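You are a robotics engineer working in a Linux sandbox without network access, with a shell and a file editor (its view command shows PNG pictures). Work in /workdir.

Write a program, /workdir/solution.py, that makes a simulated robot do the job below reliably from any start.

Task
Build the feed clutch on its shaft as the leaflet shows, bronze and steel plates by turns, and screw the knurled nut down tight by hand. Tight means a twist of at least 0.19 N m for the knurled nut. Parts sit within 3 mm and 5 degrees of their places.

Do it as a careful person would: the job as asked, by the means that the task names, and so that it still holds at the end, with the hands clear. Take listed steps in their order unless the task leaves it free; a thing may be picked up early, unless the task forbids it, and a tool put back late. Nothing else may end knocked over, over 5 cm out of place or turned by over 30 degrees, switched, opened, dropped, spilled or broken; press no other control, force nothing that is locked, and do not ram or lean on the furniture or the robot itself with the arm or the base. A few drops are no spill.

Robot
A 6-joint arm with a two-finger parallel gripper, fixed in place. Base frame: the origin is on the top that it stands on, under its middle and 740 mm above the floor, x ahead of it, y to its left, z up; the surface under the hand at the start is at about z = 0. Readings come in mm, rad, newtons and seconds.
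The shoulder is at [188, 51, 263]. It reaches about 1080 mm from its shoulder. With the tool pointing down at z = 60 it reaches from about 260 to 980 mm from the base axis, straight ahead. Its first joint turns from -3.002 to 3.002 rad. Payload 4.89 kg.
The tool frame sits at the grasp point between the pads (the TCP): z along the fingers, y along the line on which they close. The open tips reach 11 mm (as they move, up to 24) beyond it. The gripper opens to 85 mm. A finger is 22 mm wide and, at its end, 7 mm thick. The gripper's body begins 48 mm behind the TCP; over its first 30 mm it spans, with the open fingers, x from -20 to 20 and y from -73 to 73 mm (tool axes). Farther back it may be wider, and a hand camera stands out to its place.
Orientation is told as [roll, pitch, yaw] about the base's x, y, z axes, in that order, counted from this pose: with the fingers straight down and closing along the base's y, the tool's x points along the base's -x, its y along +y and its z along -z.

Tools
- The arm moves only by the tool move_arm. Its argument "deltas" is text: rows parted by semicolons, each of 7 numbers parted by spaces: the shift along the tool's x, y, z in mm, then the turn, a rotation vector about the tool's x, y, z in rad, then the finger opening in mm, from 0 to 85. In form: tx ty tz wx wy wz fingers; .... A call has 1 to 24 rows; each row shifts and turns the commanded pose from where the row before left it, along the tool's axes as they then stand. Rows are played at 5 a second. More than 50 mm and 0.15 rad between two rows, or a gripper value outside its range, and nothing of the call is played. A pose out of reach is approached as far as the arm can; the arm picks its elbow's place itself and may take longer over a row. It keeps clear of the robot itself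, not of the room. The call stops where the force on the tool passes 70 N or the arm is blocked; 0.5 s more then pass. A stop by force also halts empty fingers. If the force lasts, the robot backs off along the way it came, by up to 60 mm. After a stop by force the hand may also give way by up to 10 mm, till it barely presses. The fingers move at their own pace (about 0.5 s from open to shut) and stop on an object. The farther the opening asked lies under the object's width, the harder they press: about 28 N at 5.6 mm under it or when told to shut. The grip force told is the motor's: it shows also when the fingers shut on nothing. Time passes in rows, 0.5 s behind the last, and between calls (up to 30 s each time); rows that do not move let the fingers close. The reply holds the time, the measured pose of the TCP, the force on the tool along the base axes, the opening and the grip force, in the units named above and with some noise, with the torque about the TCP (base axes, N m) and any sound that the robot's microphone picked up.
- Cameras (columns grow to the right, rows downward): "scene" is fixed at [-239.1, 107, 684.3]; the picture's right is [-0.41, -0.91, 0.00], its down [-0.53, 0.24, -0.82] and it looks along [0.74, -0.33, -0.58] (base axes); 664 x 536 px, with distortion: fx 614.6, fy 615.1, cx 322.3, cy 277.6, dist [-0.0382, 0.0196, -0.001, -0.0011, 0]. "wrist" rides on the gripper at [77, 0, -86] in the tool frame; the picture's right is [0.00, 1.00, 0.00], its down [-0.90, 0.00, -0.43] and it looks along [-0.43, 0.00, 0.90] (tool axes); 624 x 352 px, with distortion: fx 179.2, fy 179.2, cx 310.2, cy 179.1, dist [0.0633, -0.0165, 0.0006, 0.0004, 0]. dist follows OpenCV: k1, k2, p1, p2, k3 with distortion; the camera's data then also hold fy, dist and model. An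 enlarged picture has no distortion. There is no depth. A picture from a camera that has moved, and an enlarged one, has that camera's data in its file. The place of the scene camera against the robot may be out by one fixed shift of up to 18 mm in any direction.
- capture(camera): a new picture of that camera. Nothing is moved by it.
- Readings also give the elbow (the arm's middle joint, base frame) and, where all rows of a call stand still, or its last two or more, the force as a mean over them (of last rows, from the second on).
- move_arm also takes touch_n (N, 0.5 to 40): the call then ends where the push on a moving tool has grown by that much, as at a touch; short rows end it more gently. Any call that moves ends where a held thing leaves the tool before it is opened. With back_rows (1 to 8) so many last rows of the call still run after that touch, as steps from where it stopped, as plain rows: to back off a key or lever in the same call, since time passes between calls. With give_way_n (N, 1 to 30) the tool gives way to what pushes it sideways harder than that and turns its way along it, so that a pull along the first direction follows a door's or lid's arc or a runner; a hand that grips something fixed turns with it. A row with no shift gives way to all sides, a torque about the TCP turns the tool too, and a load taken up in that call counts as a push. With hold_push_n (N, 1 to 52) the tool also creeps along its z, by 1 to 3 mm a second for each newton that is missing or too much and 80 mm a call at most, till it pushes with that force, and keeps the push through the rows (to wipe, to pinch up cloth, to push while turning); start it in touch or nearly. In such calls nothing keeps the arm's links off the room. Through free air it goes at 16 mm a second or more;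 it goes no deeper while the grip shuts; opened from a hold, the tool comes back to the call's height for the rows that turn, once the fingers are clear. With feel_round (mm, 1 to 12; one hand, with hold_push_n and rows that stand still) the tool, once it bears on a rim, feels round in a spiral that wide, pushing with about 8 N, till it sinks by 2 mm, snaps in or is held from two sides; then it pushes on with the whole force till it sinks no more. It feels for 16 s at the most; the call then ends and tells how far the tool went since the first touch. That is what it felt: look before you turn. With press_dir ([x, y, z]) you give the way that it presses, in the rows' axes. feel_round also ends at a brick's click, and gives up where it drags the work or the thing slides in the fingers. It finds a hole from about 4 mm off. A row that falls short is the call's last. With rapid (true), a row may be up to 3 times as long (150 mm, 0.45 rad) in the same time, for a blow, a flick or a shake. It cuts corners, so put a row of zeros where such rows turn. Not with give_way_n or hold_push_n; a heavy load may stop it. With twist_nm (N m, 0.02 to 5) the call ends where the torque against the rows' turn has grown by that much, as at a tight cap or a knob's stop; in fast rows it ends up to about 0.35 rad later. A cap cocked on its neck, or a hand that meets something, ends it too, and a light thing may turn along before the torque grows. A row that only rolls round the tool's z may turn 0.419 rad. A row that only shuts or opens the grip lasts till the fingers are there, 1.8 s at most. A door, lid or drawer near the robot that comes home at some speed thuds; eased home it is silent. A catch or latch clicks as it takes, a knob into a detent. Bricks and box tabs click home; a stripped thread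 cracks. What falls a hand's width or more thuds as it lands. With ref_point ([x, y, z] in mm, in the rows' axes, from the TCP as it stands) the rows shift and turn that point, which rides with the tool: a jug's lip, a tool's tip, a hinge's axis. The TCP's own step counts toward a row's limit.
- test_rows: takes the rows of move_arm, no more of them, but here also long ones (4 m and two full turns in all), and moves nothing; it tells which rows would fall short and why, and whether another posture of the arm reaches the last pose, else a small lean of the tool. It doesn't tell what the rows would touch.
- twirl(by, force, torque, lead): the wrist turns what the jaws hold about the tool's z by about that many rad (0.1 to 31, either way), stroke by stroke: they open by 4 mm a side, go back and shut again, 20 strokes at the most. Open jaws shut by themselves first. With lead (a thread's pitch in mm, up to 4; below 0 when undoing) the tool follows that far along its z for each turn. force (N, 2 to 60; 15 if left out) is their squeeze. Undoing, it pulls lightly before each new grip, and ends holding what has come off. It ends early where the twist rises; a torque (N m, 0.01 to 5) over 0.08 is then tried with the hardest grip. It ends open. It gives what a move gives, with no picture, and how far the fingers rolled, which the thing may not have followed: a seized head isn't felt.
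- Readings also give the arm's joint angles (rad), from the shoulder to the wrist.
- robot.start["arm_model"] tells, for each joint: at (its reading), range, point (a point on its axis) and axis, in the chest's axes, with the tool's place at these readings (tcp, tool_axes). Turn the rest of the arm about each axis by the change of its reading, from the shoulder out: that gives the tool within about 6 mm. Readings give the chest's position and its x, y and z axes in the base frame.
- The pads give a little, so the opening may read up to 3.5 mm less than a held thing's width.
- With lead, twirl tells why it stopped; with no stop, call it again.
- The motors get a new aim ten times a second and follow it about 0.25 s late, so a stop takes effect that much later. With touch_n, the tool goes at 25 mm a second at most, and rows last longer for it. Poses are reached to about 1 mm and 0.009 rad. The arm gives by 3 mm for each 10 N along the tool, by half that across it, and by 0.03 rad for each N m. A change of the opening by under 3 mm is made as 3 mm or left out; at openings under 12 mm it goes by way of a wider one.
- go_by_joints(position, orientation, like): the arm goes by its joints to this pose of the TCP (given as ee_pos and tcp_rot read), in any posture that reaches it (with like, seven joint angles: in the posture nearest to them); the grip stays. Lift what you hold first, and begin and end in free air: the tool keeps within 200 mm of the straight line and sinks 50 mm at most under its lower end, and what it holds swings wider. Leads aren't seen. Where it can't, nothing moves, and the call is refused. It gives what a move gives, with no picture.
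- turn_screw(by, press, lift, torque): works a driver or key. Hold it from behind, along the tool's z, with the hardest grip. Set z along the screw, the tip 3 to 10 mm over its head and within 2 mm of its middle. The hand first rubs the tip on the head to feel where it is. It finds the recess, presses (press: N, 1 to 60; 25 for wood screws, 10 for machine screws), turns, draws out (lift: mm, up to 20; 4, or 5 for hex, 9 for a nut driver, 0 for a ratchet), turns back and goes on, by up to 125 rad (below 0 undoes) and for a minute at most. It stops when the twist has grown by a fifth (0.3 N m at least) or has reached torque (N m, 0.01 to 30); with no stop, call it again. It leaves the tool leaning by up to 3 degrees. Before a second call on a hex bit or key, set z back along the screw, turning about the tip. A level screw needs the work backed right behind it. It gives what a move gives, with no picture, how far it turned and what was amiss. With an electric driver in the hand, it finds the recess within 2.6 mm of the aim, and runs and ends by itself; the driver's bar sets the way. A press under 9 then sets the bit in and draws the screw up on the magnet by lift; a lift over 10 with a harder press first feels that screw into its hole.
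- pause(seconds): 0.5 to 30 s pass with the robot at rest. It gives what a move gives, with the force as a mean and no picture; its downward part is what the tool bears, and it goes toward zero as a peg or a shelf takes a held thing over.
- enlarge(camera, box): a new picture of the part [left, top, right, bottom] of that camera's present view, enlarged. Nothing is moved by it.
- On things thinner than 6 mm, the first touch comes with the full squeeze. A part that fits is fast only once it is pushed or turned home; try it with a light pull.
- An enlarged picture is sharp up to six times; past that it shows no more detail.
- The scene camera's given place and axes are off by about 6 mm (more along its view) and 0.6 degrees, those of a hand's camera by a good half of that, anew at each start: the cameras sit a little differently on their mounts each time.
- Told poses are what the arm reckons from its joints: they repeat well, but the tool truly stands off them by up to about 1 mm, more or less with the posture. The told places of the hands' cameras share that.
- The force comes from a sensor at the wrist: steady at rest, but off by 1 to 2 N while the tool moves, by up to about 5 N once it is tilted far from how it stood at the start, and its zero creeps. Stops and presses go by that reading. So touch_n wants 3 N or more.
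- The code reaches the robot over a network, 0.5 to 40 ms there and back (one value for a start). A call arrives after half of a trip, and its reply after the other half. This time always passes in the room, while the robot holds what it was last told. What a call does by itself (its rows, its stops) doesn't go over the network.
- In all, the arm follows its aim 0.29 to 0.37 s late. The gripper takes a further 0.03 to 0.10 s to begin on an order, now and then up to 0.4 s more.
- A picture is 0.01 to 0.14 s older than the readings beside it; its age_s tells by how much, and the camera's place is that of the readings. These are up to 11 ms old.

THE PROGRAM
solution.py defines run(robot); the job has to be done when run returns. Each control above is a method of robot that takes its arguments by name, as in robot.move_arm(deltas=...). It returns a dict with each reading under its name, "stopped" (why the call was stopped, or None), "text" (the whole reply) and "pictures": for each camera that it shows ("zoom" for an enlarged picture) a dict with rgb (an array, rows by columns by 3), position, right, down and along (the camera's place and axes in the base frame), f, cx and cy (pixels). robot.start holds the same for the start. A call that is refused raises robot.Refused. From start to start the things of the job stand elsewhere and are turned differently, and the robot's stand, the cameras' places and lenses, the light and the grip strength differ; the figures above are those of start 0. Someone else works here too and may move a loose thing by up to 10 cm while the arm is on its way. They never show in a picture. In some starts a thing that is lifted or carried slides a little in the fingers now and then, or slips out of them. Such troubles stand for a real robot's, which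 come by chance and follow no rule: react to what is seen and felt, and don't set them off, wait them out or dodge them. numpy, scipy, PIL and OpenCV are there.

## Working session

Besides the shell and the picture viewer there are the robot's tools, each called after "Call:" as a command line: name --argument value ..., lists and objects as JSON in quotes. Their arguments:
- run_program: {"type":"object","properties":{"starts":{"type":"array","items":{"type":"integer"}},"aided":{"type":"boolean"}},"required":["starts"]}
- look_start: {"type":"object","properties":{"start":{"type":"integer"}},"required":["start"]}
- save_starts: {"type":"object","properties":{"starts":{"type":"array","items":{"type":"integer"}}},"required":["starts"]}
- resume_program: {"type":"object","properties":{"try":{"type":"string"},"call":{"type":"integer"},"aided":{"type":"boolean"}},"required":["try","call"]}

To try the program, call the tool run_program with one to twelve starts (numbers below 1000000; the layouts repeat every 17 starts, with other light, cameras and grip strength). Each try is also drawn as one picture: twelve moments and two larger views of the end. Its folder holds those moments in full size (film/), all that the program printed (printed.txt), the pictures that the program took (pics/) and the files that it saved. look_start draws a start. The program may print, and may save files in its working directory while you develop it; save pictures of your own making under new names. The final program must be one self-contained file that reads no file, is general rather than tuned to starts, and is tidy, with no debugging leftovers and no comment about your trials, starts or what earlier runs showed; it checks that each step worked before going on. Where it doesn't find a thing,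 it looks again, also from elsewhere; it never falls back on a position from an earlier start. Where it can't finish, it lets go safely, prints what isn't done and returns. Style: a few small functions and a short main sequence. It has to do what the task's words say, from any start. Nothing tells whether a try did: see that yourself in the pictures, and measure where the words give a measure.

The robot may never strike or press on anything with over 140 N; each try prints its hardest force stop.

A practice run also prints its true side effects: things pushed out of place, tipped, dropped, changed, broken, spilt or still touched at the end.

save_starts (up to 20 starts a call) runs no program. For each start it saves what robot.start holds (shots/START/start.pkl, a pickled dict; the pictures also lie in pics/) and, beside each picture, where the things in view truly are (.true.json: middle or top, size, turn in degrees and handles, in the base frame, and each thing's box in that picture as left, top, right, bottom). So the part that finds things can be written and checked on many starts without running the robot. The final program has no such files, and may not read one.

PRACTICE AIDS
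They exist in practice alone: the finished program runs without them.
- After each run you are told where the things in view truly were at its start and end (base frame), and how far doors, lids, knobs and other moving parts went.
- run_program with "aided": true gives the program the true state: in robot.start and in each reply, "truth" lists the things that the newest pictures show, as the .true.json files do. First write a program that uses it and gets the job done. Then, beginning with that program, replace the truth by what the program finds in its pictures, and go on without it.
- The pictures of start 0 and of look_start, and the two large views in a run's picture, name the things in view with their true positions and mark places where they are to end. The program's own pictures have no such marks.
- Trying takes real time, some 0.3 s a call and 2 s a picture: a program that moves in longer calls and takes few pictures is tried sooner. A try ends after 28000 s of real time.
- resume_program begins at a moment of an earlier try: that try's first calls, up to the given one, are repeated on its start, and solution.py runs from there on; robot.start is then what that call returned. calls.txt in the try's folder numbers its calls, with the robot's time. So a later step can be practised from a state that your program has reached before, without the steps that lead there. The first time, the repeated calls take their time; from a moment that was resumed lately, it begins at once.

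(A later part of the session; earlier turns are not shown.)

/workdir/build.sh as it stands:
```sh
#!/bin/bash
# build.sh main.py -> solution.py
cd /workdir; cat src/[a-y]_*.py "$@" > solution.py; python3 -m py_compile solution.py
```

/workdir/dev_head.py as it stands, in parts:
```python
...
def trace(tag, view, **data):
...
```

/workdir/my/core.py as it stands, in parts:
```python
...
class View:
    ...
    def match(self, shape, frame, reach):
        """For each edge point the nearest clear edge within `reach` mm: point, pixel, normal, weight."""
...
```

View /workdir/my/a.png

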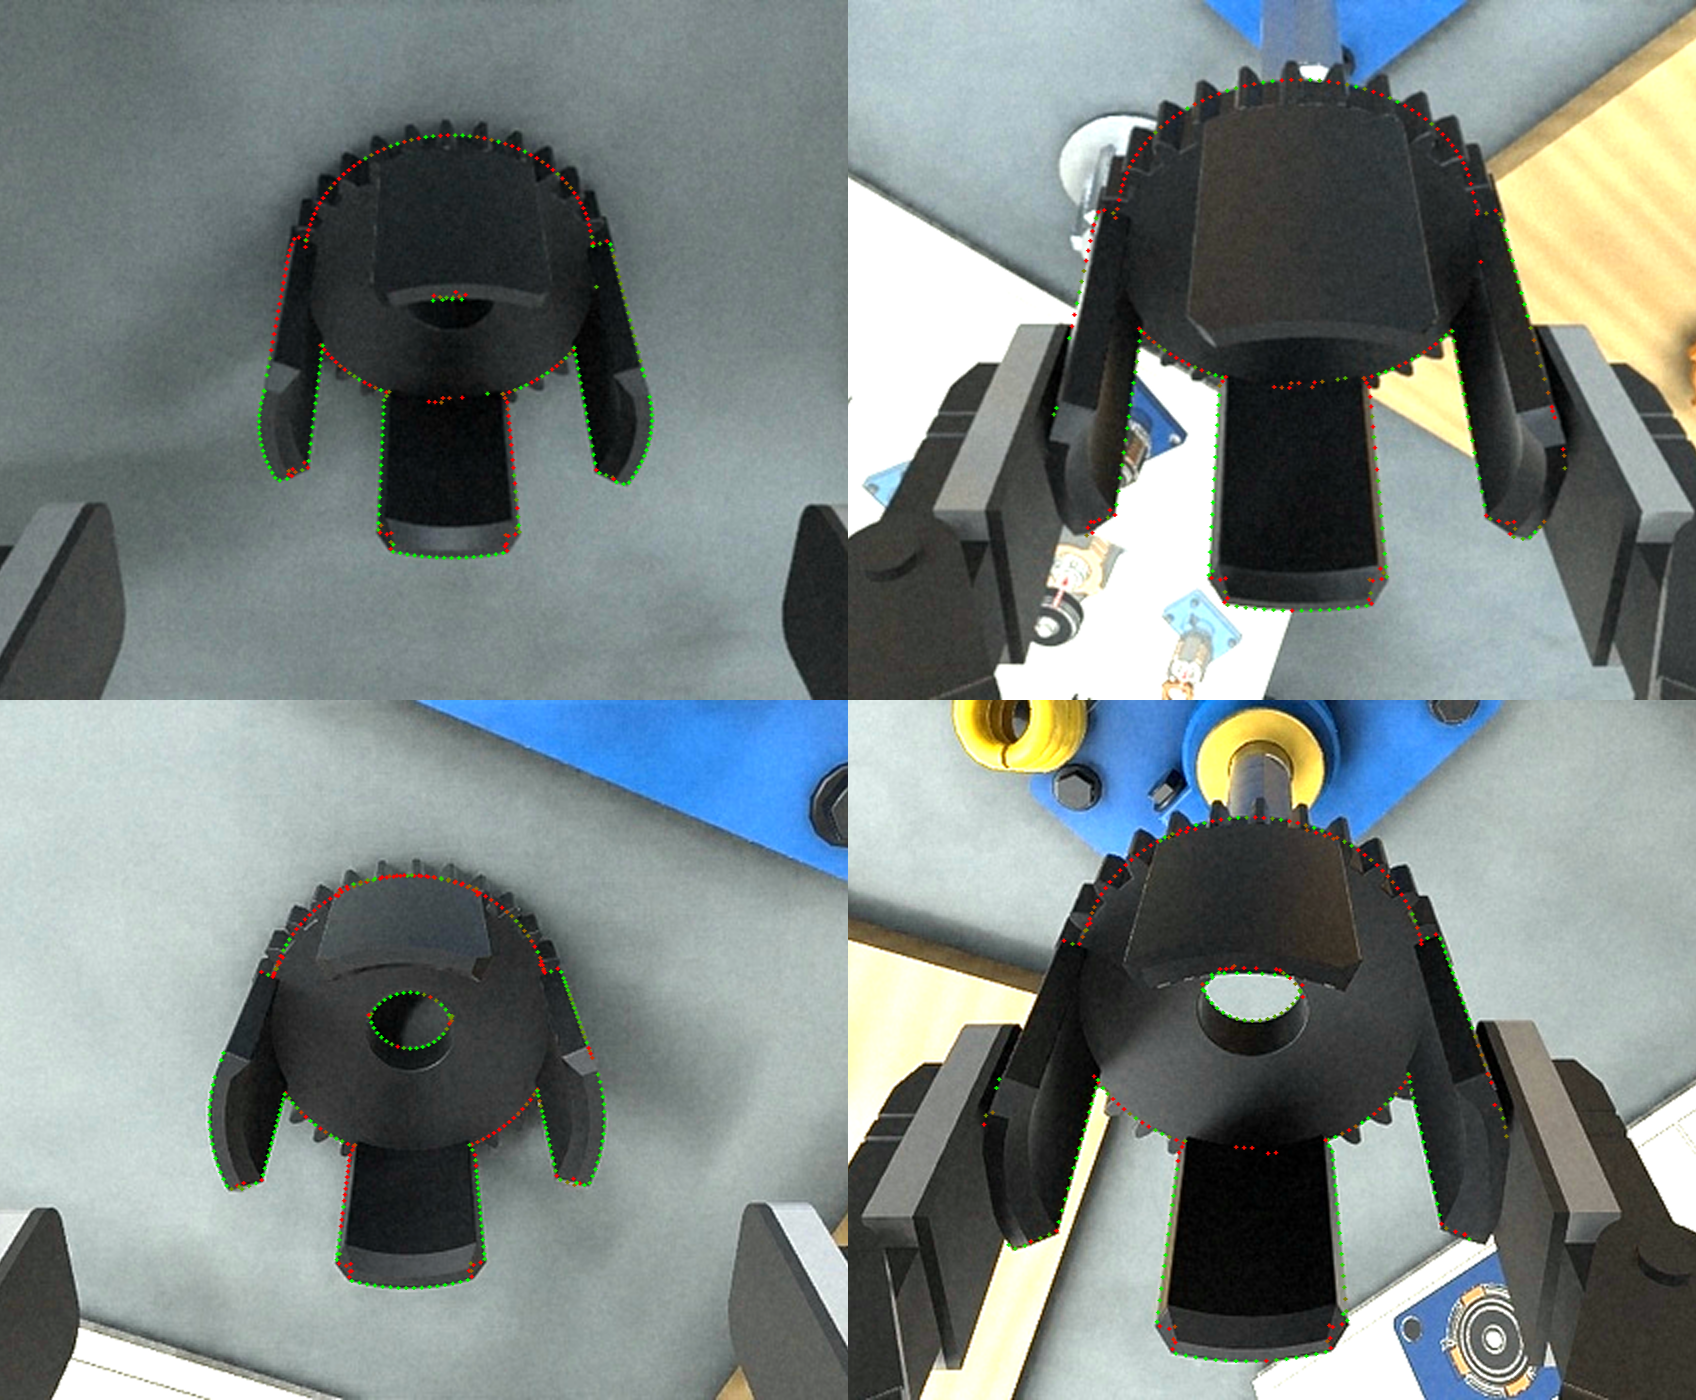

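```bash
cd /workdir && cat > summ.py <<'E'
import sys,glob,re,os
run=int(sys.argv[1]); verbose=len(sys.argv)>2
for d in sorted(glob.glob(f'runs/{run:03d}_start*'),key=lambda d:int(d.split('start')[1])):
    L=open(d+'/trace.txt').read().split('\n'); P=open(d+'/printed.txt').read().strip().split('\n')
    lo={}
    for l in L:
        m=re.match(r'(\d+) (far|near|held|seated|drum) score=([\d.]+)(?: part=(\w+ \w+))?',l)
        if m and float(m[3])<.42: lo.setdefault(m[2],[]).append('%s:%s%s'%(m[1],(m[4] or '').replace('clutch ','').replace('splined ','')[:5],m[3][1:]))
    ev=[l.split()[0]+':'+l.split('why=')[1].replace('the ','')[:40] for l in L if ' setback ' in l]
    n=lambda w: sum(w in l for l in L)
    print(d.split('start')[1],'OK' if 'is built' in P[-1] else 'FAIL','tamps',n('at=None'),'press',n(' pressed '),'put',n(' put '),'thud',n('thud'),'leant',n('leant'),L[-2],[l.split(' ',2)[2] for l in L if ' tight ' in l],ev[:9],{k:' '.join(v[:8]) for k,v in lo.items()})
E
./build.sh dev_head.py
```

```text
(no output)
```

Call:
run_program --starts '[1,2,3,4,5,6,8,9,10,13,15]'

```text
start 1: the program ran to its end; ended at 683 s after 395 calls; force stops 0; side effects: none; picture: runs/029_start1/film.png
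truly, at the start (base frame, mm): thrust ring middle [863.0, -459.0, 26.0], turned 172.0 degrees; clutch drum middle [699.0, -448.0, 38.0], turned -30.0 degrees; splined hub middle [989.0, -435.0, 21.0], turned -84.0 degrees; lugged bronze plate middle [888.0, -281.0, 26.0], turned 156.0 degrees; splined steel plate middle [391.0, -152.0, 26.0], turned -166.0 degrees; lugged bronze plate middle [797.0, -268.0, 26.0], turned 164.0 degrees; splined steel plate middle [299.0, -148.0, 26.0], turned -132.0 degrees; lugged bronze plate middle [706.0, -255.0, 26.0], turned 172.0 degrees; splined steel plate middle [207.0, -143.0, 26.0], turned -98.0 degrees; lugged bronze plate middle [875.0, -370.0, 26.0], turned 180.0 degrees; splined steel plate middle [387.0, -242.0, 26.0], turned -64.0 degrees; lugged bronze plate middle [784.0, -357.0, 26.0], turned -172.0 degrees; pressure plate middle [298.0, -291.0, 21.0], turned -52.0 degrees; clutch spring middle [178.0, -314.0, 26.0], turned -116.0 degrees; spring collar middle [382.0, -332.0, 27.0], turned 177.0 degrees; knurled nut middle [271.0, -376.0, 14.0], turned -99.0 degrees
truly, at the end (base frame, mm): clutch drum middle [570.0, -325.0, 62.0], turned 1.0 degrees; lugged bronze plate middle [571.0, -326.0, 79.0], turned 179.0 degrees; lugged bronze plate middle [570.0, -325.0, 66.0], turned 180.0 degrees; lugged bronze plate middle [570.0, -325.0, 54.0], turned 179.0 degrees; splined steel plate middle [570.0, -325.0, 76.0], turned -119.0 degrees; lugged bronze plate middle [570.0, -325.0, 73.0], turned 179.0 degrees; lugged bronze plate middle [570.0, -325.0, 60.0], turned 179.0 degrees; pressure plate middle [570.0, -325.0, 87.0], turned 3.0 degrees; clutch spring middle [570.0, -325.0, 105.0], turned -72.0 degrees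; spring collar middle [570.0, -325.0, 119.0], turned -163.0 degrees; knurled nut middle [570.0, -325.0, 130.0], turned -51.0 degrees; parts board middle [785.0, -352.0, 14.0], turned 172.0 degrees; leaflet middle [586.0, -628.0, 133.0], turned -179.0 degrees; parts board middle [295.0, -232.0, 14.0], turned 177.0 degrees
The clutch is built and its nut is tight.

start 2: the program ran to its end; ended at 783 s after 421 calls; force stops 0; side effects: none; picture: runs/029_start2/film.png
truly, at the start (base frame, mm): thrust ring middle [939.0, -321.0, 26.0], turned -159.0 degrees; clutch drum middle [948.0, -397.0, 24.0], turned 99.0 degrees; splined hub middle [706.0, -353.0, 35.0], turned 66.0 degrees; lugged bronze plate middle [875.0, -153.0, 26.0], turned -175.0 degrees; splined steel plate middle [444.0, -150.0, 26.0], turned -161.0 degrees; lugged bronze plate middle [789.0, -186.0, 26.0], turned -167.0 degrees; splined steel plate middle [352.0, -154.0, 26.0], turned -127.0 degrees; lugged bronze plate middle [703.0, -218.0, 26.0], turned -159.0 degrees; splined steel plate middle [261.0, -158.0, 26.0], turned -93.0 degrees; lugged bronze plate middle [907.0, -237.0, 26.0], turned -151.0 degrees; splined steel plate middle [448.0, -240.0, 26.0], turned -59.0 degrees; lugged bronze plate middle [821.0, -270.0, 26.0], turned -143.0 degrees; pressure plate middle [333.0, -243.0, 21.0], turned -47.0 degrees; clutch spring middle [235.0, -320.0, 26.0], turned 93.0 degrees; spring collar middle [452.0, -330.0, 27.0], turned -178.0 degrees; knurled nut middle [306.0, -528.0, 7.0], turned 126.0 degrees
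truly, at the end (base frame, mm): clutch drum middle [570.0, -325.0, 62.0], turned 90.0 degrees; lugged bronze plate middle [570.0, -325.0, 79.0], turned 180.0 degrees; lugged bronze plate middle [570.0, -325.0, 66.0], turned 179.0 degrees; lugged bronze plate middle [569.0, -325.0, 54.0], turned 179.0 degrees; lugged bronze plate middle [570.0, -324.0, 73.0], turned 180.0 degrees; lugged bronze plate middle [570.0, -325.0, 60.0], turned 178.0 degrees; pressure plate middle [570.0, -325.0, 87.0], turned -2.0 degrees; clutch spring middle [569.0, -324.0, 105.0], turned 137.0 degrees; spring collar middle [570.0, -325.0, 119.0], turned -171.0 degrees; knurled nut middle [570.0, -325.0, 130.0], turned 154.0 degrees; leaflet middle [626.0, -571.0, 133.0], turned 180.0 degrees; parts board middle [356.0, -239.0, 14.0], turned -178.0 degrees; parts board middle [819.0, -265.0, 14.0], turned -159.0 degrees
The clutch is built and its nut is tight.

start 3: the program crashed; ended at 765 s after 468 calls; force stops 0; side effects: none; picture: runs/029_start3/film.png
truly, at the start (base frame, mm): thrust ring middle [952.0, -342.0, 26.0], turned -164.0 degrees; clutch drum middle [716.0, -358.0, 38.0], turned 22.0 degrees; splined hub middle [863.0, -525.0, 21.0], turned 64.0 degrees; lugged bronze plate middle [901.0, -170.0, 26.0], turned -180.0 degrees; splined steel plate middle [474.0, -199.0, 26.0], turned 178.0 degrees; lugged bronze plate middle [813.0, -195.0, 26.0], turned -172.0 degrees; splined steel plate middle [387.0, -168.0, 26.0], turned -148.0 degrees; lugged bronze plate middle [725.0, -221.0, 26.0], turned -164.0 degrees; splined steel plate middle [300.0, -138.0, 26.0], turned -114.0 degrees; lugged bronze plate middle [926.0, -256.0, 26.0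], turned -156.0 degrees; splined steel plate middle [444.0, -284.0, 26.0], turned -80.0 degrees; lugged bronze plate middle [838.0, -282.0, 26.0], turned -148.0 degrees; pressure plate middle [314.0, -248.0, 21.0], turned 80.0 degrees; clutch spring middle [271.0, -319.0, 26.0], turned -127.0 degrees; spring collar middle [415.0, -369.0, 27.0], turned 161.0 degrees; knurled nut middle [359.0, -368.0, 21.0], turned -6.0 degrees
truly, at the end (base frame, mm): clutch drum middle [570.0, -325.0, 62.0], turned 2.0 degrees; lugged bronze plate middle [569.0, -325.0, 79.0], turned -177.0 degrees; lugged bronze plate middle [570.0, -325.0, 67.0], turned -178.0 degrees; lugged bronze plate middle [569.0, -325.0, 54.0], turned -179.0 degrees; lugged bronze plate middle [570.0, -325.0, 73.0], turned -178.0 degrees; lugged bronze plate middle [569.0, -325.0, 60.0], turned -177.0 degrees; pressure plate middle [570.0, -325.0, 88.0], turned 120.0 degrees; clutch spring middle [569.0, -324.0, 106.0], turned -91.0 degrees; spring collar middle [570.0, -325.0, 120.0], turned 168.0 degrees; knurled nut middle [570.0, -325.0, 130.0], turned 24.0 degrees; leaflet middle [535.0, -588.0, 133.0], turned -170.0 degrees; parts board middle [359.0, -249.0, 14.0], turned 161.0 degrees; parts board middle [837.0, -277.0, 14.0], turned -164.0 degrees
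Setback: the steel plate slipped out of the fingers.
The clutch is built and its nut is tight.
Traceback (most recent call last):
  File "solution.py", line 1662, in run
    pickle.dump(LOG, open('log.pkl', 'wb'))
    ~~~~~~~~~~~^^^^^^^^^^^^^^^^^^^^^^^^^^^^
_pickle.PicklingError: Can't pickle <class '<run_path>.Kind'>: import of module '<run_path>' failed

start 4: the program crashed; ended at 699 s after 609 calls; force stops 0; side effects: none; picture: runs/029_start4/film.png
truly, at the start (base frame, mm): thrust ring middle [877.0, -358.0, 26.0], turned -177.0 degrees; clutch drum middle [884.0, -484.0, 24.0], turned 125.0 degrees; splined hub middle [557.0, -389.0, 21.0], turned 165.0 degrees; lugged bronze plate middle [867.0, -178.0, 26.0], turned 167.0 degrees; splined steel plate middle [396.0, -182.0, 26.0], turned 180.0 degrees; lugged bronze plate middle [775.0, -183.0, 26.0], turned 175.0 degrees; splined steel plate middle [308.0, -155.0, 26.0], turned -146.0 degrees; lugged bronze plate middle [684.0, -188.0, 26.0], turned -177.0 degrees; splined steel plate middle [220.0, -128.0, 26.0], turned -112.0 degrees; lugged bronze plate middle [872.0, -268.0, 26.0], turned -169.0 degrees; splined steel plate middle [369.0, -268.0, 26.0], turned -78.0 degrees; lugged bronze plate middle [780.0, -273.0, 26.0], turned -161.0 degrees; pressure plate middle [209.0, -266.0, 21.0], turned 69.0 degrees; clutch spring middle [120.0, -227.0, 12.0], turned 95.0 degrees; spring collar middle [343.0, -354.0, 27.0], turned 163.0 degrees; knurled nut middle [238.0, -475.0, 7.0], turned -165.0 degrees
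truly, at the end (base frame, mm): clutch drum middle [520.0, -275.0, 62.0], turned 107.0 degrees; lugged bronze plate middle [520.0, -275.0, 79.0], turned 107.0 degrees; lugged bronze plate middle [520.0, -275.0, 66.0], turned -167.0 degrees; lugged bronze plate middle [520.0, -275.0, 54.0], turned -167.0 degrees; lugged bronze plate middle [520.0, -275.0, 73.0], turned -160.0 degrees; lugged bronze plate middle [520.0, -275.0, 60.0], turned -167.0 degrees; pressure plate middle [520.0, -275.0, 87.0], turned 123.0 degrees; spring collar middle [343.0, -354.0, 27.0], turned 163.0 degrees; knurled nut middle [238.0, -475.0, 7.0], turned -165.0 degrees; parts board middle [780.0, -268.0, 14.0], turned -177.0 degrees; leaflet middle [531.0, -555.0, 133.0], turned -179.0 degrees
Setback: the clutch spring has moved.
Setback: the clutch spring is nowhere to be seen.
Setback: the clutch spring is nowhere to be seen.
Setback: the clutch spring is nowhere to be seen.
Setback: the clutch spring is nowhere to be seen.
Setback: the clutch spring is nowhere to be seen.
Setback: the clutch spring is nowhere to be seen.
Not done: fit the clutch spring, fit the spring collar, fit the knurled nut, tighten the knurled nut.
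Traceback (most recent call last):
  File "solution.py", line 1662, in run
    pickle.dump(LOG, open('log.pkl', 'wb'))
    ~~~~~~~~~~~^^^^^^^^^^^^^^^^^^^^^^^^^^^^
_pickle.PicklingError: Can't pickle <class '<run_path>.Kind'>: import of module '<run_path>' failed

start 5: the program crashed; ended at 1061 s after 725 calls; force stops 0; side effects: none; picture: runs/029_start5/film.png
truly, at the start (base frame, mm): thrust ring middle [862.0, -325.0, 26.0], turned -157.0 degrees; clutch drum middle [658.0, -313.0, 38.0], turned -157.0 degrees; splined hub middle [594.0, -379.0, 21.0], turned -15.0 degrees; lugged bronze plate middle [792.0, -159.0, 26.0], turned -173.0 degrees; splined steel plate middle [308.0, -274.0, 26.0], turned -160.0 degrees; lugged bronze plate middle [707.0, -195.0, 26.0], turned -165.0 degrees; splined steel plate middle [216.0, -279.0, 26.0], turned -126.0 degrees; lugged bronze plate middle [623.0, -230.0, 26.0], turned -157.0 degrees; splined steel plate middle [124.0, -283.0, 26.0], turned -92.0 degrees; lugged bronze plate middle [827.0, -242.0, 26.0], turned -149.0 degrees; splined steel plate middle [312.0, -364.0, 26.0], turned -58.0 degrees; lugged bronze plate middle [742.0, -277.0, 26.0], turned -141.0 degrees; pressure plate middle [175.0, -372.0, 21.0], turned -133.0 degrees; clutch spring middle [230.0, -188.0, 12.0], turned -31.0 degrees; spring collar middle [317.0, -454.0, 27.0], turned -177.0 degrees; knurled nut middle [210.0, -487.0, 21.0], turned -167.0 degrees
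truly, at the end (base frame, mm): clutch drum middle [470.0, -325.0, 62.0], turned -180.0 degrees; lugged bronze plate middle [470.0, -326.0, 73.0], turned -179.0 degrees; lugged bronze plate middle [470.0, -325.0, 60.0], turned -179.0 degrees; lugged bronze plate middle [469.0, -326.0, 54.0], turned -180.0 degrees; lugged bronze plate middle [471.0, -325.0, 79.0], turned 180.0 degrees; splined steel plate middle [470.0, -325.0, 76.0], turned -57.0 degrees; lugged bronze plate middle [469.0, -325.0, 66.0], turned -179.0 degrees; pressure plate middle [470.0, -325.0, 88.0], turned -57.0 degrees; clutch spring middle [470.0, -325.0, 106.0], turned -1.0 degrees; spring collar middle [470.0, -325.0, 120.0], turned -161.0 degrees; knurled nut middle [470.0, -325.0, 130.0], turned -137.0 degrees; leaflet middle [470.0, -614.0, 133.0], turned 180.0 degrees; parts board middle [220.0, -364.0, 14.0], turned -177.0 degrees; parts board middle [740.0, -273.0, 14.0], turned -157.0 degrees
Setback: the clutch drum has moved.
Setback: the steel plate slipped out of the fingers.
Setback: the steel plate slipped out of the fingers.
Setback: the fingers did not close on the steel plate.
Setback: the steel plate is nowhere to be seen.
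Setback: the fingers did not close on the steel plate.
Setback: the steel plate is nowhere to be seen.
The clutch is built and its nut is tight.
Traceback (most recent call last):
  File "solution.py", line 1662, in run
    pickle.dump(LOG, open('log.pkl', 'wb'))
    ~~~~~~~~~~~^^^^^^^^^^^^^^^^^^^^^^^^^^^^
_pickle.PicklingError: Can't pickle <class '<run_path>.Kind'>: import of module '<run_path>' failed

start 6: the program crashed; ended at 968 s after 608 calls; force stops 0; side effects: none; picture: runs/029_start6/film.png
truly, at the start (base frame, mm): thrust ring middle [930.0, -312.0, 26.0], turned -160.0 degrees; clutch drum middle [839.0, -530.0, 24.0], turned 23.0 degrees; splined hub middle [990.0, -279.0, 29.0], turned 24.0 degrees; lugged bronze plate middle [868.0, -143.0, 26.0], turned -176.0 degrees; splined steel plate middle [398.0, -205.0, 26.0], turned -159.0 degrees; lugged bronze plate middle [781.0, -175.0, 26.0], turned -168.0 degrees; splined steel plate middle [306.0, -212.0, 26.0], turned -125.0 degrees; lugged bronze plate middle [695.0, -207.0, 26.0], turned -160.0 degrees; splined steel plate middle [215.0, -219.0, 26.0], turned -91.0 degrees; lugged bronze plate middle [899.0, -228.0, 26.0], turned -152.0 degrees; splined steel plate middle [405.0, -295.0, 26.0], turned -57.0 degrees; lugged bronze plate middle [813.0, -259.0, 26.0], turned -144.0 degrees; pressure plate middle [285.0, -296.0, 21.0], turned -26.0 degrees; clutch spring middle [524.0, -406.0, 12.0], turned -122.0 degrees; spring collar middle [411.0, -385.0, 27.0], turned -176.0 degrees; knurled nut middle [265.0, -446.0, 14.0], turned -144.0 degrees
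truly, at the end (base frame, mm): clutch drum middle [570.0, -325.0, 62.0], turned 90.0 degrees; lugged bronze plate middle [570.0, -326.0, 73.0], turned 178.0 degrees; lugged bronze plate middle [570.0, -325.0, 60.0], turned 178.0 degrees; lugged bronze plate middle [570.0, -325.0, 79.0], turned 178.0 degrees; lugged bronze plate middle [570.0, -325.0, 66.0], turned 179.0 degrees; lugged bronze plate middle [571.0, -325.0, 54.0], turned 178.0 degrees; pressure plate middle [570.0, -325.0, 87.0], turned -1.0 degrees; clutch spring middle [569.0, -325.0, 105.0], turned -125.0 degrees; spring collar middle [571.0, -325.0, 119.0], turned -155.0 degrees; knurled nut middle [570.0, -325.0, 130.0], turned -99.0 degrees; leaflet middle [535.0, -550.0, 133.0], turned 180.0 degrees; parts board middle [811.0, -255.0, 14.0], turned -160.0 degrees; parts board middle [313.0, -297.0, 14.0], turned -176.0 degrees
Setback: the clutch drum has moved.
Setback: the clutch drum is nowhere to be seen.
Setback: the splined hub slipped out of the fingers.
Setback: the bronze plate slipped out of the fingers.
Setback: the steel plate did not come up.
Setback while getting clear: the steel plate slipped out of the fingers.
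Setback: the pressure plate slipped out of the fingers.
The clutch is built and its nut is tight.
Traceback (most recent call last):
  File "solution.py", line 1662, in run
    pickle.dump(LOG, open('log.pkl', 'wb'))
    ~~~~~~~~~~~^^^^^^^^^^^^^^^^^^^^^^^^^^^^
_pickle.PicklingError: Can't pickle <class '<run_path>.Kind'>: import of module '<run_path>' failed

start 8: the program crashed; ended at 848 s after 509 calls; force stops 0; side effects: none; picture: runs/029_start8/film.png
truly, at the start (base frame, mm): thrust ring middle [931.0, -393.0, 26.0], turned 179.0 degrees; clutch drum middle [1041.0, -286.0, 24.0], turned 24.0 degrees; splined hub middle [629.0, -334.0, 28.0], turned 77.0 degrees; lugged bronze plate middle [934.0, -213.0, 26.0], turned 163.0 degrees; splined steel plate middle [459.0, -127.0, 26.0], turned -160.0 degrees; lugged bronze plate middle [842.0, -211.0, 26.0], turned 171.0 degrees; splined steel plate middle [367.0, -131.0, 26.0], turned -126.0 degrees; lugged bronze plate middle [750.0, -210.0, 26.0], turned 179.0 degrees; splined steel plate middle [275.0, -135.0, 26.0], turned -92.0 degrees; lugged bronze plate middle [932.0, -303.0, 26.0], turned -173.0 degrees; splined steel plate middle [463.0, -217.0, 26.0], turned -58.0 degrees; lugged bronze plate middle [840.0, -301.0, 26.0], turned -165.0 degrees; pressure plate middle [350.0, -272.0, 21.0], turned -161.0 degrees; clutch spring middle [283.0, -366.0, 18.0], turned -112.0 degrees; spring collar middle [467.0, -307.0, 27.0], turned -177.0 degrees; knurled nut middle [374.0, -471.0, 7.0], turned 177.0 degrees
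truly, at the end (base frame, mm): clutch drum middle [620.0, -275.0, 62.0], turned -3.0 degrees; lugged bronze plate middle [621.0, -275.0, 73.0], turned 176.0 degrees; lugged bronze plate middle [620.0, -275.0, 66.0], turned 175.0 degrees; lugged bronze plate middle [620.0, -275.0, 54.0], turned 176.0 degrees; lugged bronze plate middle [620.0, -275.0, 79.0], turned 175.0 degrees; lugged bronze plate middle [620.0, -274.0, 60.0], turned 177.0 degrees; pressure plate middle [620.0, -275.0, 87.0], turned -119.0 degrees; clutch spring middle [620.0, -275.0, 105.0], turned -61.0 degrees; spring collar middle [620.0, -275.0, 119.0], turned -160.0 degrees; knurled nut middle [620.0, -275.0, 130.0], turned -152.0 degrees; leaflet middle [665.0, -558.0, 133.0], turned 177.0 degrees; parts board middle [840.0, -296.0, 14.0], turned 179.0 degrees; parts board middle [371.0, -216.0, 14.0], turned -177.0 degrees
Setback: the bronze plate has moved.
Setback: the bronze plate is nowhere to be seen.
The clutch is built and its nut is tight.
Traceback (most recent call last):
  File "solution.py", line 1662, in run
    pickle.dump(LOG, open('log.pkl', 'wb'))
    ~~~~~~~~~~~^^^^^^^^^^^^^^^^^^^^^^^^^^^^
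_pickle.PicklingError: Can't pickle <class '<run_path>.Kind'>: import of module '<run_path>' failed

start 9: the program crashed; ended at 327 s after 341 calls; force stops 0; side effects: none; picture: runs/029_start9/film.png
truly, at the start (base frame, mm): thrust ring middle [940.0, -336.0, 26.0], turned -167.0 degrees; clutch drum middle [1039.0, -251.0, 24.0], turned -107.0 degrees; splined hub middle [893.0, -404.0, 28.0], turned 9.0 degrees; lugged bronze plate middle [901.0, -160.0, 26.0], turned 177.0 degrees; splined steel plate middle [492.0, -187.0, 26.0], turned -179.0 degrees; lugged bronze plate middle [811.0, -180.0, 26.0], turned -175.0 degrees; splined steel plate middle [403.0, -163.0, 26.0], turned -145.0 degrees; lugged bronze plate middle [721.0, -201.0, 26.0], turned -167.0 degrees; splined steel plate middle [315.0, -138.0, 26.0], turned -111.0 degrees; lugged bronze plate middle [920.0, -248.0, 26.0], turned -159.0 degrees; splined steel plate middle [468.0, -274.0, 26.0], turned -77.0 degrees; lugged bronze plate middle [831.0, -268.0, 26.0], turned -151.0 degrees; pressure plate middle [342.0, -234.0, 21.0], turned 66.0 degrees; clutch spring middle [226.0, -285.0, 26.0], turned 149.0 degrees; spring collar middle [444.0, -361.0, 27.0], turned 164.0 degrees; knurled nut middle [375.0, -322.0, 21.0], turned 43.0 degrees
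truly, at the end (base frame, mm): thrust ring middle [620.0, -275.0, 36.0], turned 179.0 degrees; clutch drum middle [1039.0, -251.0, 24.0], turned -107.0 degrees; splined hub middle [893.0, -404.0, 28.0], turned 9.0 degrees; lugged bronze plate middle [901.0, -160.0, 26.0], turned 177.0 degrees; splined steel plate middle [492.0, -187.0, 26.0], turned -179.0 degrees; lugged bronze plate middle [811.0, -180.0, 26.0], turned -175.0 degrees; splined steel plate middle [403.0, -163.0, 26.0], turned -145.0 degrees; lugged bronze plate middle [721.0, -201.0, 26.0], turned -167.0 degrees; splined steel plate middle [315.0, -138.0, 26.0], turned -111.0 degrees; lugged bronze plate middle [920.0, -248.0, 26.0], turned -159.0 degrees; splined steel plate middle [468.0, -274.0, 26.0], turned -77.0 degrees; lugged bronze plate middle [831.0, -268.0, 26.0], turned -151.0 degrees; pressure plate middle [342.0, -234.0, 21.0], turned 66.0 degrees; clutch spring middle [226.0, -285.0, 26.0], turned 149.0 degrees; spring collar middle [444.0, -361.0, 27.0], turned 164.0 degrees; knurled nut middle [375.0, -322.0, 21.0], turned 43.0 degrees
Setback: the clutch drum has moved.
Setback: the clutch drum is nowhere to be seen.
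Setback: the clutch drum has moved.
Setback: the clutch drum is nowhere to be seen.
Setback: the clutch drum has moved.
Setback: the clutch drum is nowhere to be seen.
Not done: fit the clutch drum, fit the splined hub, fit the bronze plate, fit the steel plate, fit the bronze plate, fit the steel plate, fit the bronze plate, fit the steel plate, fit the bronze plate, fit the steel plate, fit the bronze plate, fit the pressure plate, fit the clutch spring, fit the spring collar, fit the knurled nut, tighten the knurled nut.
Traceback (most recent call last):
  File "solution.py", line 1662, in run
    pickle.dump(LOG, open('log.pkl', 'wb'))
    ~~~~~~~~~~~^^^^^^^^^^^^^^^^^^^^^^^^^^^^
_pickle.PicklingError: Can't pickle <class '<run_path>.Kind'>: import of module '<run_path>' failed

start 10: the program crashed; ended at 794 s after 502 calls; force stops 1, the hardest at 70 N; side effects: none; picture: runs/029_start10/film.png
truly, at the start (base frame, mm): thrust ring middle [894.0, -330.0, 26.0], turned -168.0 degrees; clutch drum middle [712.0, -381.0, 38.0], turned -51.0 degrees; splined hub middle [996.0, -342.0, 21.0], turned -83.0 degrees; lugged bronze plate middle [857.0, -154.0, 26.0], turned 176.0 degrees; splined steel plate middle [463.0, -186.0, 26.0], turned -164.0 degrees; lugged bronze plate middle [767.0, -173.0, 26.0], turned -176.0 degrees; splined steel plate middle [371.0, -185.0, 26.0], turned -130.0 degrees; lugged bronze plate middle [677.0, -191.0, 26.0], turned -168.0 degrees; splined steel plate middle [279.0, -184.0, 26.0], turned -96.0 degrees; lugged bronze plate middle [875.0, -242.0, 26.0], turned -160.0 degrees; splined steel plate middle [462.0, -276.0, 26.0], turned -62.0 degrees; lugged bronze plate middle [785.0, -261.0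, 26.0], turned -152.0 degrees; pressure plate middle [370.0, -275.0, 21.0], turned 179.0 degrees; clutch spring middle [306.0, -311.0, 26.0], turned 129.0 degrees; spring collar middle [461.0, -366.0, 27.0], turned 179.0 degrees; knurled nut middle [343.0, -407.0, 17.0], turned 169.0 degrees
truly, at the end (base frame, mm): clutch drum middle [570.0, -325.0, 62.0], turned -90.0 degrees; lugged bronze plate middle [570.0, -324.0, 79.0], turned -179.0 degrees; lugged bronze plate middle [570.0, -324.0, 66.0], turned 179.0 degrees; lugged bronze plate middle [570.0, -325.0, 54.0], turned -179.0 degrees; lugged bronze plate middle [570.0, -324.0, 73.0], turned 179.0 degrees; lugged bronze plate middle [570.0, -324.0, 60.0], turned 179.0 degrees; pressure plate middle [570.0, -325.0, 88.0], turned -119.0 degrees; clutch spring middle [569.0, -325.0, 106.0], turned 157.0 degrees; spring collar middle [570.0, -325.0, 120.0], turned -164.0 degrees; knurled nut middle [570.0, -325.0, 130.0], turned -149.0 degrees; parts board middle [369.0, -270.0, 14.0], turned 179.0 degrees; leaflet middle [460.0, -610.0, 133.0], turned 179.0 degrees; parts board middle [784.0, -256.0, 14.0], turned -168.0 degrees
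Setback: the fingers did not close on the steel plate.
Setback: the steel plate is nowhere to be seen.
Setback: the steel plate slipped out of the fingers.
The clutch is built and its nut is tight.
Traceback (most recent call last):
  File "solution.py", line 1662, in run
    pickle.dump(LOG, open('log.pkl', 'wb'))
    ~~~~~~~~~~~^^^^^^^^^^^^^^^^^^^^^^^^^^^^
_pickle.PicklingError: Can't pickle <class '<run_path>.Kind'>: import of module '<run_path>' failed

start 13: the program ran to its end; ended at 690 s after 382 calls; force stops 0; side effects: none; picture: runs/029_start13/film.png
truly, at the start (base frame, mm): thrust ring middle [848.0, -412.0, 26.0], turned 178.0 degrees; clutch drum middle [738.0, -127.0, 24.0], turned 154.0 degrees; splined hub middle [505.0, -365.0, 21.0], turned -134.0 degrees; lugged bronze plate middle [854.0, -232.0, 26.0], turned 162.0 degrees; splined steel plate middle [352.0, -227.0, 26.0], turned -169.0 degrees; lugged bronze plate middle [763.0, -229.0, 26.0], turned 170.0 degrees; splined steel plate middle [261.0, -217.0, 26.0], turned -135.0 degrees; lugged bronze plate middle [671.0, -225.0, 26.0], turned 178.0 degrees; splined steel plate middle [169.0, -208.0, 26.0], turned -101.0 degrees; lugged bronze plate middle [851.0, -322.0, 26.0], turned -174.0 degrees; splined steel plate middle [343.0, -316.0, 26.0], turned -67.0 degrees; lugged bronze plate middle [759.0, -319.0, 26.0], turned -166.0 degrees; pressure plate middle [251.0, -307.0, 21.0], turned 174.0 degrees; clutch spring middle [448.0, -271.0, 18.0], turned 48.0 degrees; spring collar middle [334.0, -406.0, 27.0], turned 174.0 degrees; knurled nut middle [262.0, -380.0, 21.0], turned -177.0 degrees
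truly, at the end (base frame, mm): clutch drum middle [520.0, -275.0, 62.0], turned 90.0 degrees; lugged bronze plate middle [519.0, -275.0, 79.0], turned 180.0 degrees; lugged bronze plate middle [519.0, -275.0, 66.0], turned -180.0 degrees; lugged bronze plate middle [520.0, -275.0, 54.0], turned 179.0 degrees; lugged bronze plate middle [521.0, -275.0, 73.0], turned 180.0 degrees; lugged bronze plate middle [520.0, -275.0, 60.0], turned -179.0 degrees; pressure plate middle [520.0, -275.0, 88.0], turned -124.0 degrees; clutch spring middle [520.0, -274.0, 106.0], turned 0.0 degrees; spring collar middle [521.0, -275.0, 120.0], turned -166.0 degrees; knurled nut middle [520.0, -275.0, 130.0], turned -132.0 degrees; leaflet middle [520.0, -564.0, 133.0], turned 180.0 degrees; parts board middle [759.0, -314.0, 14.0], turned 178.0 degrees; parts board middle [252.0, -302.0, 14.0], turned 174.0 degrees
The clutch is built and its nut is tight.

start 15: the program crashed; ended at 730 s after 532 calls; force stops 1, the hardest at 70 N; side effects: none; picture: runs/029_start15/film.png
truly, at the start (base frame, mm): thrust ring middle [116.0, 545.0, 26.0], turned -45.0 degrees; clutch drum middle [325.0, 274.0, 24.0], turned 112.0 degrees; lugged bronze plate middle [-12.0, 418.0, 26.0], turned -61.0 degrees; splined steel plate middle [319.0, -52.0, 26.0], turned -3.0 degrees; lugged bronze plate middle [53.0, 353.0, 26.0], turned -53.0 degrees; splined steel plate middle [405.0, -83.0, 26.0], turned 31.0 degrees; lugged bronze plate middle [118.0, 288.0, 26.0], turned -45.0 degrees; splined steel plate middle [492.0, -115.0, 26.0], turned 65.0 degrees; lugged bronze plate middle [52.0, 481.0, 26.0], turned -37.0 degrees; splined steel plate middle [350.0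, 33.0, 26.0], turned 99.0 degrees; lugged bronze plate middle [117.0, 416.0, 26.0], turned -29.0 degrees; pressure plate middle [436.0, 1.0, 21.0], turned -20.0 degrees; clutch spring middle [240.0, 141.0, 18.0], turned 4.0 degrees; spring collar middle [381.0, 117.0, 27.0], turned -20.0 degrees; knurled nut middle [496.0, 53.0, 21.0], turned -103.0 degrees; parts board middle [434.0, -3.0, 14.0], turned -20.0 degrees
truly, at the end (base frame, mm): clutch drum middle [251.0, 208.0, 62.0], turned 135.0 degrees; splined hub middle [251.0, 209.0, 69.0], turned -46.0 degrees; lugged bronze plate middle [251.0, 209.0, 73.0], turned -135.0 degrees; lugged bronze plate middle [251.0, 208.0, 60.0], turned -45.0 degrees; lugged bronze plate middle [252.0, 208.0, 54.0], turned -45.0 degrees; lugged bronze plate middle [251.0, 209.0, 79.0], turned -45.0 degrees; lugged bronze plate middle [252.0, 208.0, 66.0], turned -44.0 degrees; pressure plate middle [436.0, 1.0, 21.0], turned -20.0 degrees; clutch spring middle [240.0, 141.0, 18.0], turned 4.0 degrees; spring collar middle [381.0, 117.0, 27.0], turned -20.0 degrees; knurled nut middle [496.0, 53.0, 21.0], turned -103.0 degrees; parts board middle [434.0, -3.0, 14.0], turned -20.0 degrees; leaflet middle [460.0, 419.0, 133.0], turned -46.0 degrees
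Setback: the splined hub has moved.
Setback: the splined hub is no longer where it was seen.
Setback: the pressure plate is no longer where it was seen.
Setback: the pressure plate is nowhere to be seen.
Setback: the pressure plate is no longer where it was seen.
Setback: the pressure plate is nowhere to be seen.
Setback: the pressure plate is no longer where it was seen.
Setback: the pressure plate is nowhere to be seen.
Not done: fit the pressure plate, fit the clutch spring, fit the spring collar, fit the knurled nut, tighten the knurled nut.
Traceback (most recent call last):
  File "solution.py", line 1662, in run
    pickle.dump(LOG, open('log.pkl', 'wb'))
    ~~~~~~~~~~~^^^^^^^^^^^^^^^^^^^^^^^^^^^^
_pickle.PicklingError: Can't pickle <class '<run_path>.Kind'>: import of module '<run_path>' failed
```

```bash
cd /workdir; python3 summ.py 29
```

```text
1 OK tamps 0 press 11 put 1 thud 0 leant 0 cpu 48 ['twist=0.47 foot=121.96'] [] {'near': '113:hub.40 170:bronz.39'}
2 OK tamps 3 press 20 put 1 thud 0 leant 0 cpu 52 ['twist=0.19 foot=122.02', 'twist=0.39 foot=121.81'] [] {'near': '86:drum.30'}
3 FAIL tamps 4 press 24 put 0 thud 0 leant 0 cpu 72 ['twist=0.48 foot=121.47'] ['272:steel plate slipped out of fingers'] {}
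4 FAIL tamps 2 press 19 put 1 thud 0 leant 0 cpu 79 [] ['337:clutch spring has moved', '374:clutch spring is nowhere to be seen', '421:clutch spring is nowhere to be seen', '468:clutch spring is nowhere to be seen', '514:clutch spring is nowhere to be seen', '561:clutch spring is nowhere to be seen', '607:clutch spring is nowhere to be seen'] {'drum': '237:.41', 'near': '337:sprin.00', 'seated': '377:sprin.21 379:sprin.15 381:sprin.15 424:sprin.21 426:sprin.14 428:sprin.16 471:sprin.13 473:sprin.22'}
5 FAIL tamps 6 press 36 put 0 thud 0 leant 0 cpu 145 ['twist=0.47 foot=122.28'] ['85:clutch drum has moved', '157:steel plate slipped out of fingers', '308:steel plate slipped out of fingers', '323:fingers did not close on steel plate', '475:steel plate is nowhere to be seen', '511:fingers did not close on steel plate', '570:steel plate is nowhere to be seen'] {'near': '85:drum.00 318:steel.31', 'seated': '480:steel.41 573:steel.40 575:steel.41'}
6 FAIL tamps 3 press 22 put 2 thud 0 leant 0 cpu 110 ['twist=0.41 foot=122.18'] ['88:clutch drum has moved', '126:clutch drum is nowhere to be seen', '220:splined hub slipped out of fingers', '245:bronze plate slipped out of fingers', '287:steel plate did not come up', '509:pressure plate slipped out of fingers'] {'near': '88:drum.26 176:drum.37', 'seated': '129:drum.08 131:drum.13 133:drum.11'}
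8 FAIL tamps 4 press 18 put 1 thud 0 leant 0 cpu 97 ['twist=0.51 foot=121.84'] ['252:bronze plate has moved', '375:bronze plate is nowhere to be seen'] {'far': '87:drum.39', 'near': '89:drum.40 252:bronz.25', 'held': '95:drum.39', 'seated': '102:drum.37 382:bronz.38', 'drum': '339:.39'}
9 FAIL tamps 0 press 0 put 0 thud 0 leant 0 cpu 108 [] ['87:clutch drum has moved', '127:clutch drum is nowhere to be seen', '172:clutch drum has moved', '213:clutch drum is nowhere to be seen', '259:clutch drum has moved', '298:clutch drum is nowhere to be seen'] {'near': '87:drum.24 172:drum.23 259:drum.20', 'seated': '130:drum.13 132:drum.11 134:drum.16 216:drum.13 218:drum.14 220:drum.15 301:drum.11 303:drum.13'}
10 FAIL tamps 0 press 13 put 1 thud 1 leant 0 cpu 85 ['twist=0.39 foot=121.78'] ['269:fingers did not close on steel plate', '323:steel plate is nowhere to be seen', '355:steel plate slipped out of fingers'] {'seated': '326:steel.32 328:steel.31'}
13 OK tamps 0 press 10 put 1 thud 0 leant 0 cpu 43 ['twist=0.36 foot=121.84'] [] {'near': '316:sprin.34 349:knurl.28'}
15 FAIL tamps 2 press 4 put 1 thud 0 leant 0 cpu 112 [] ['105:splined hub has moved', '116:splined hub is no longer where it was se', '333:pressure plate is no longer where it was', '380:pressure plate is nowhere to be seen', '399:pressure plate is no longer where it was', '447:pressure plate is nowhere to be seen', '466:pressure plate is no longer where it was', '514:pressure plate is nowhere to be seen'] {'near': '105:hub.04', 'far': '116:hub.30 333:press.00 399:press.00 466:press.00', 'seated': '383:press.28 385:press.23 387:press.15 450:press.29 452:press.22 454:press.24 517:press.28 519:press.23'}
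```

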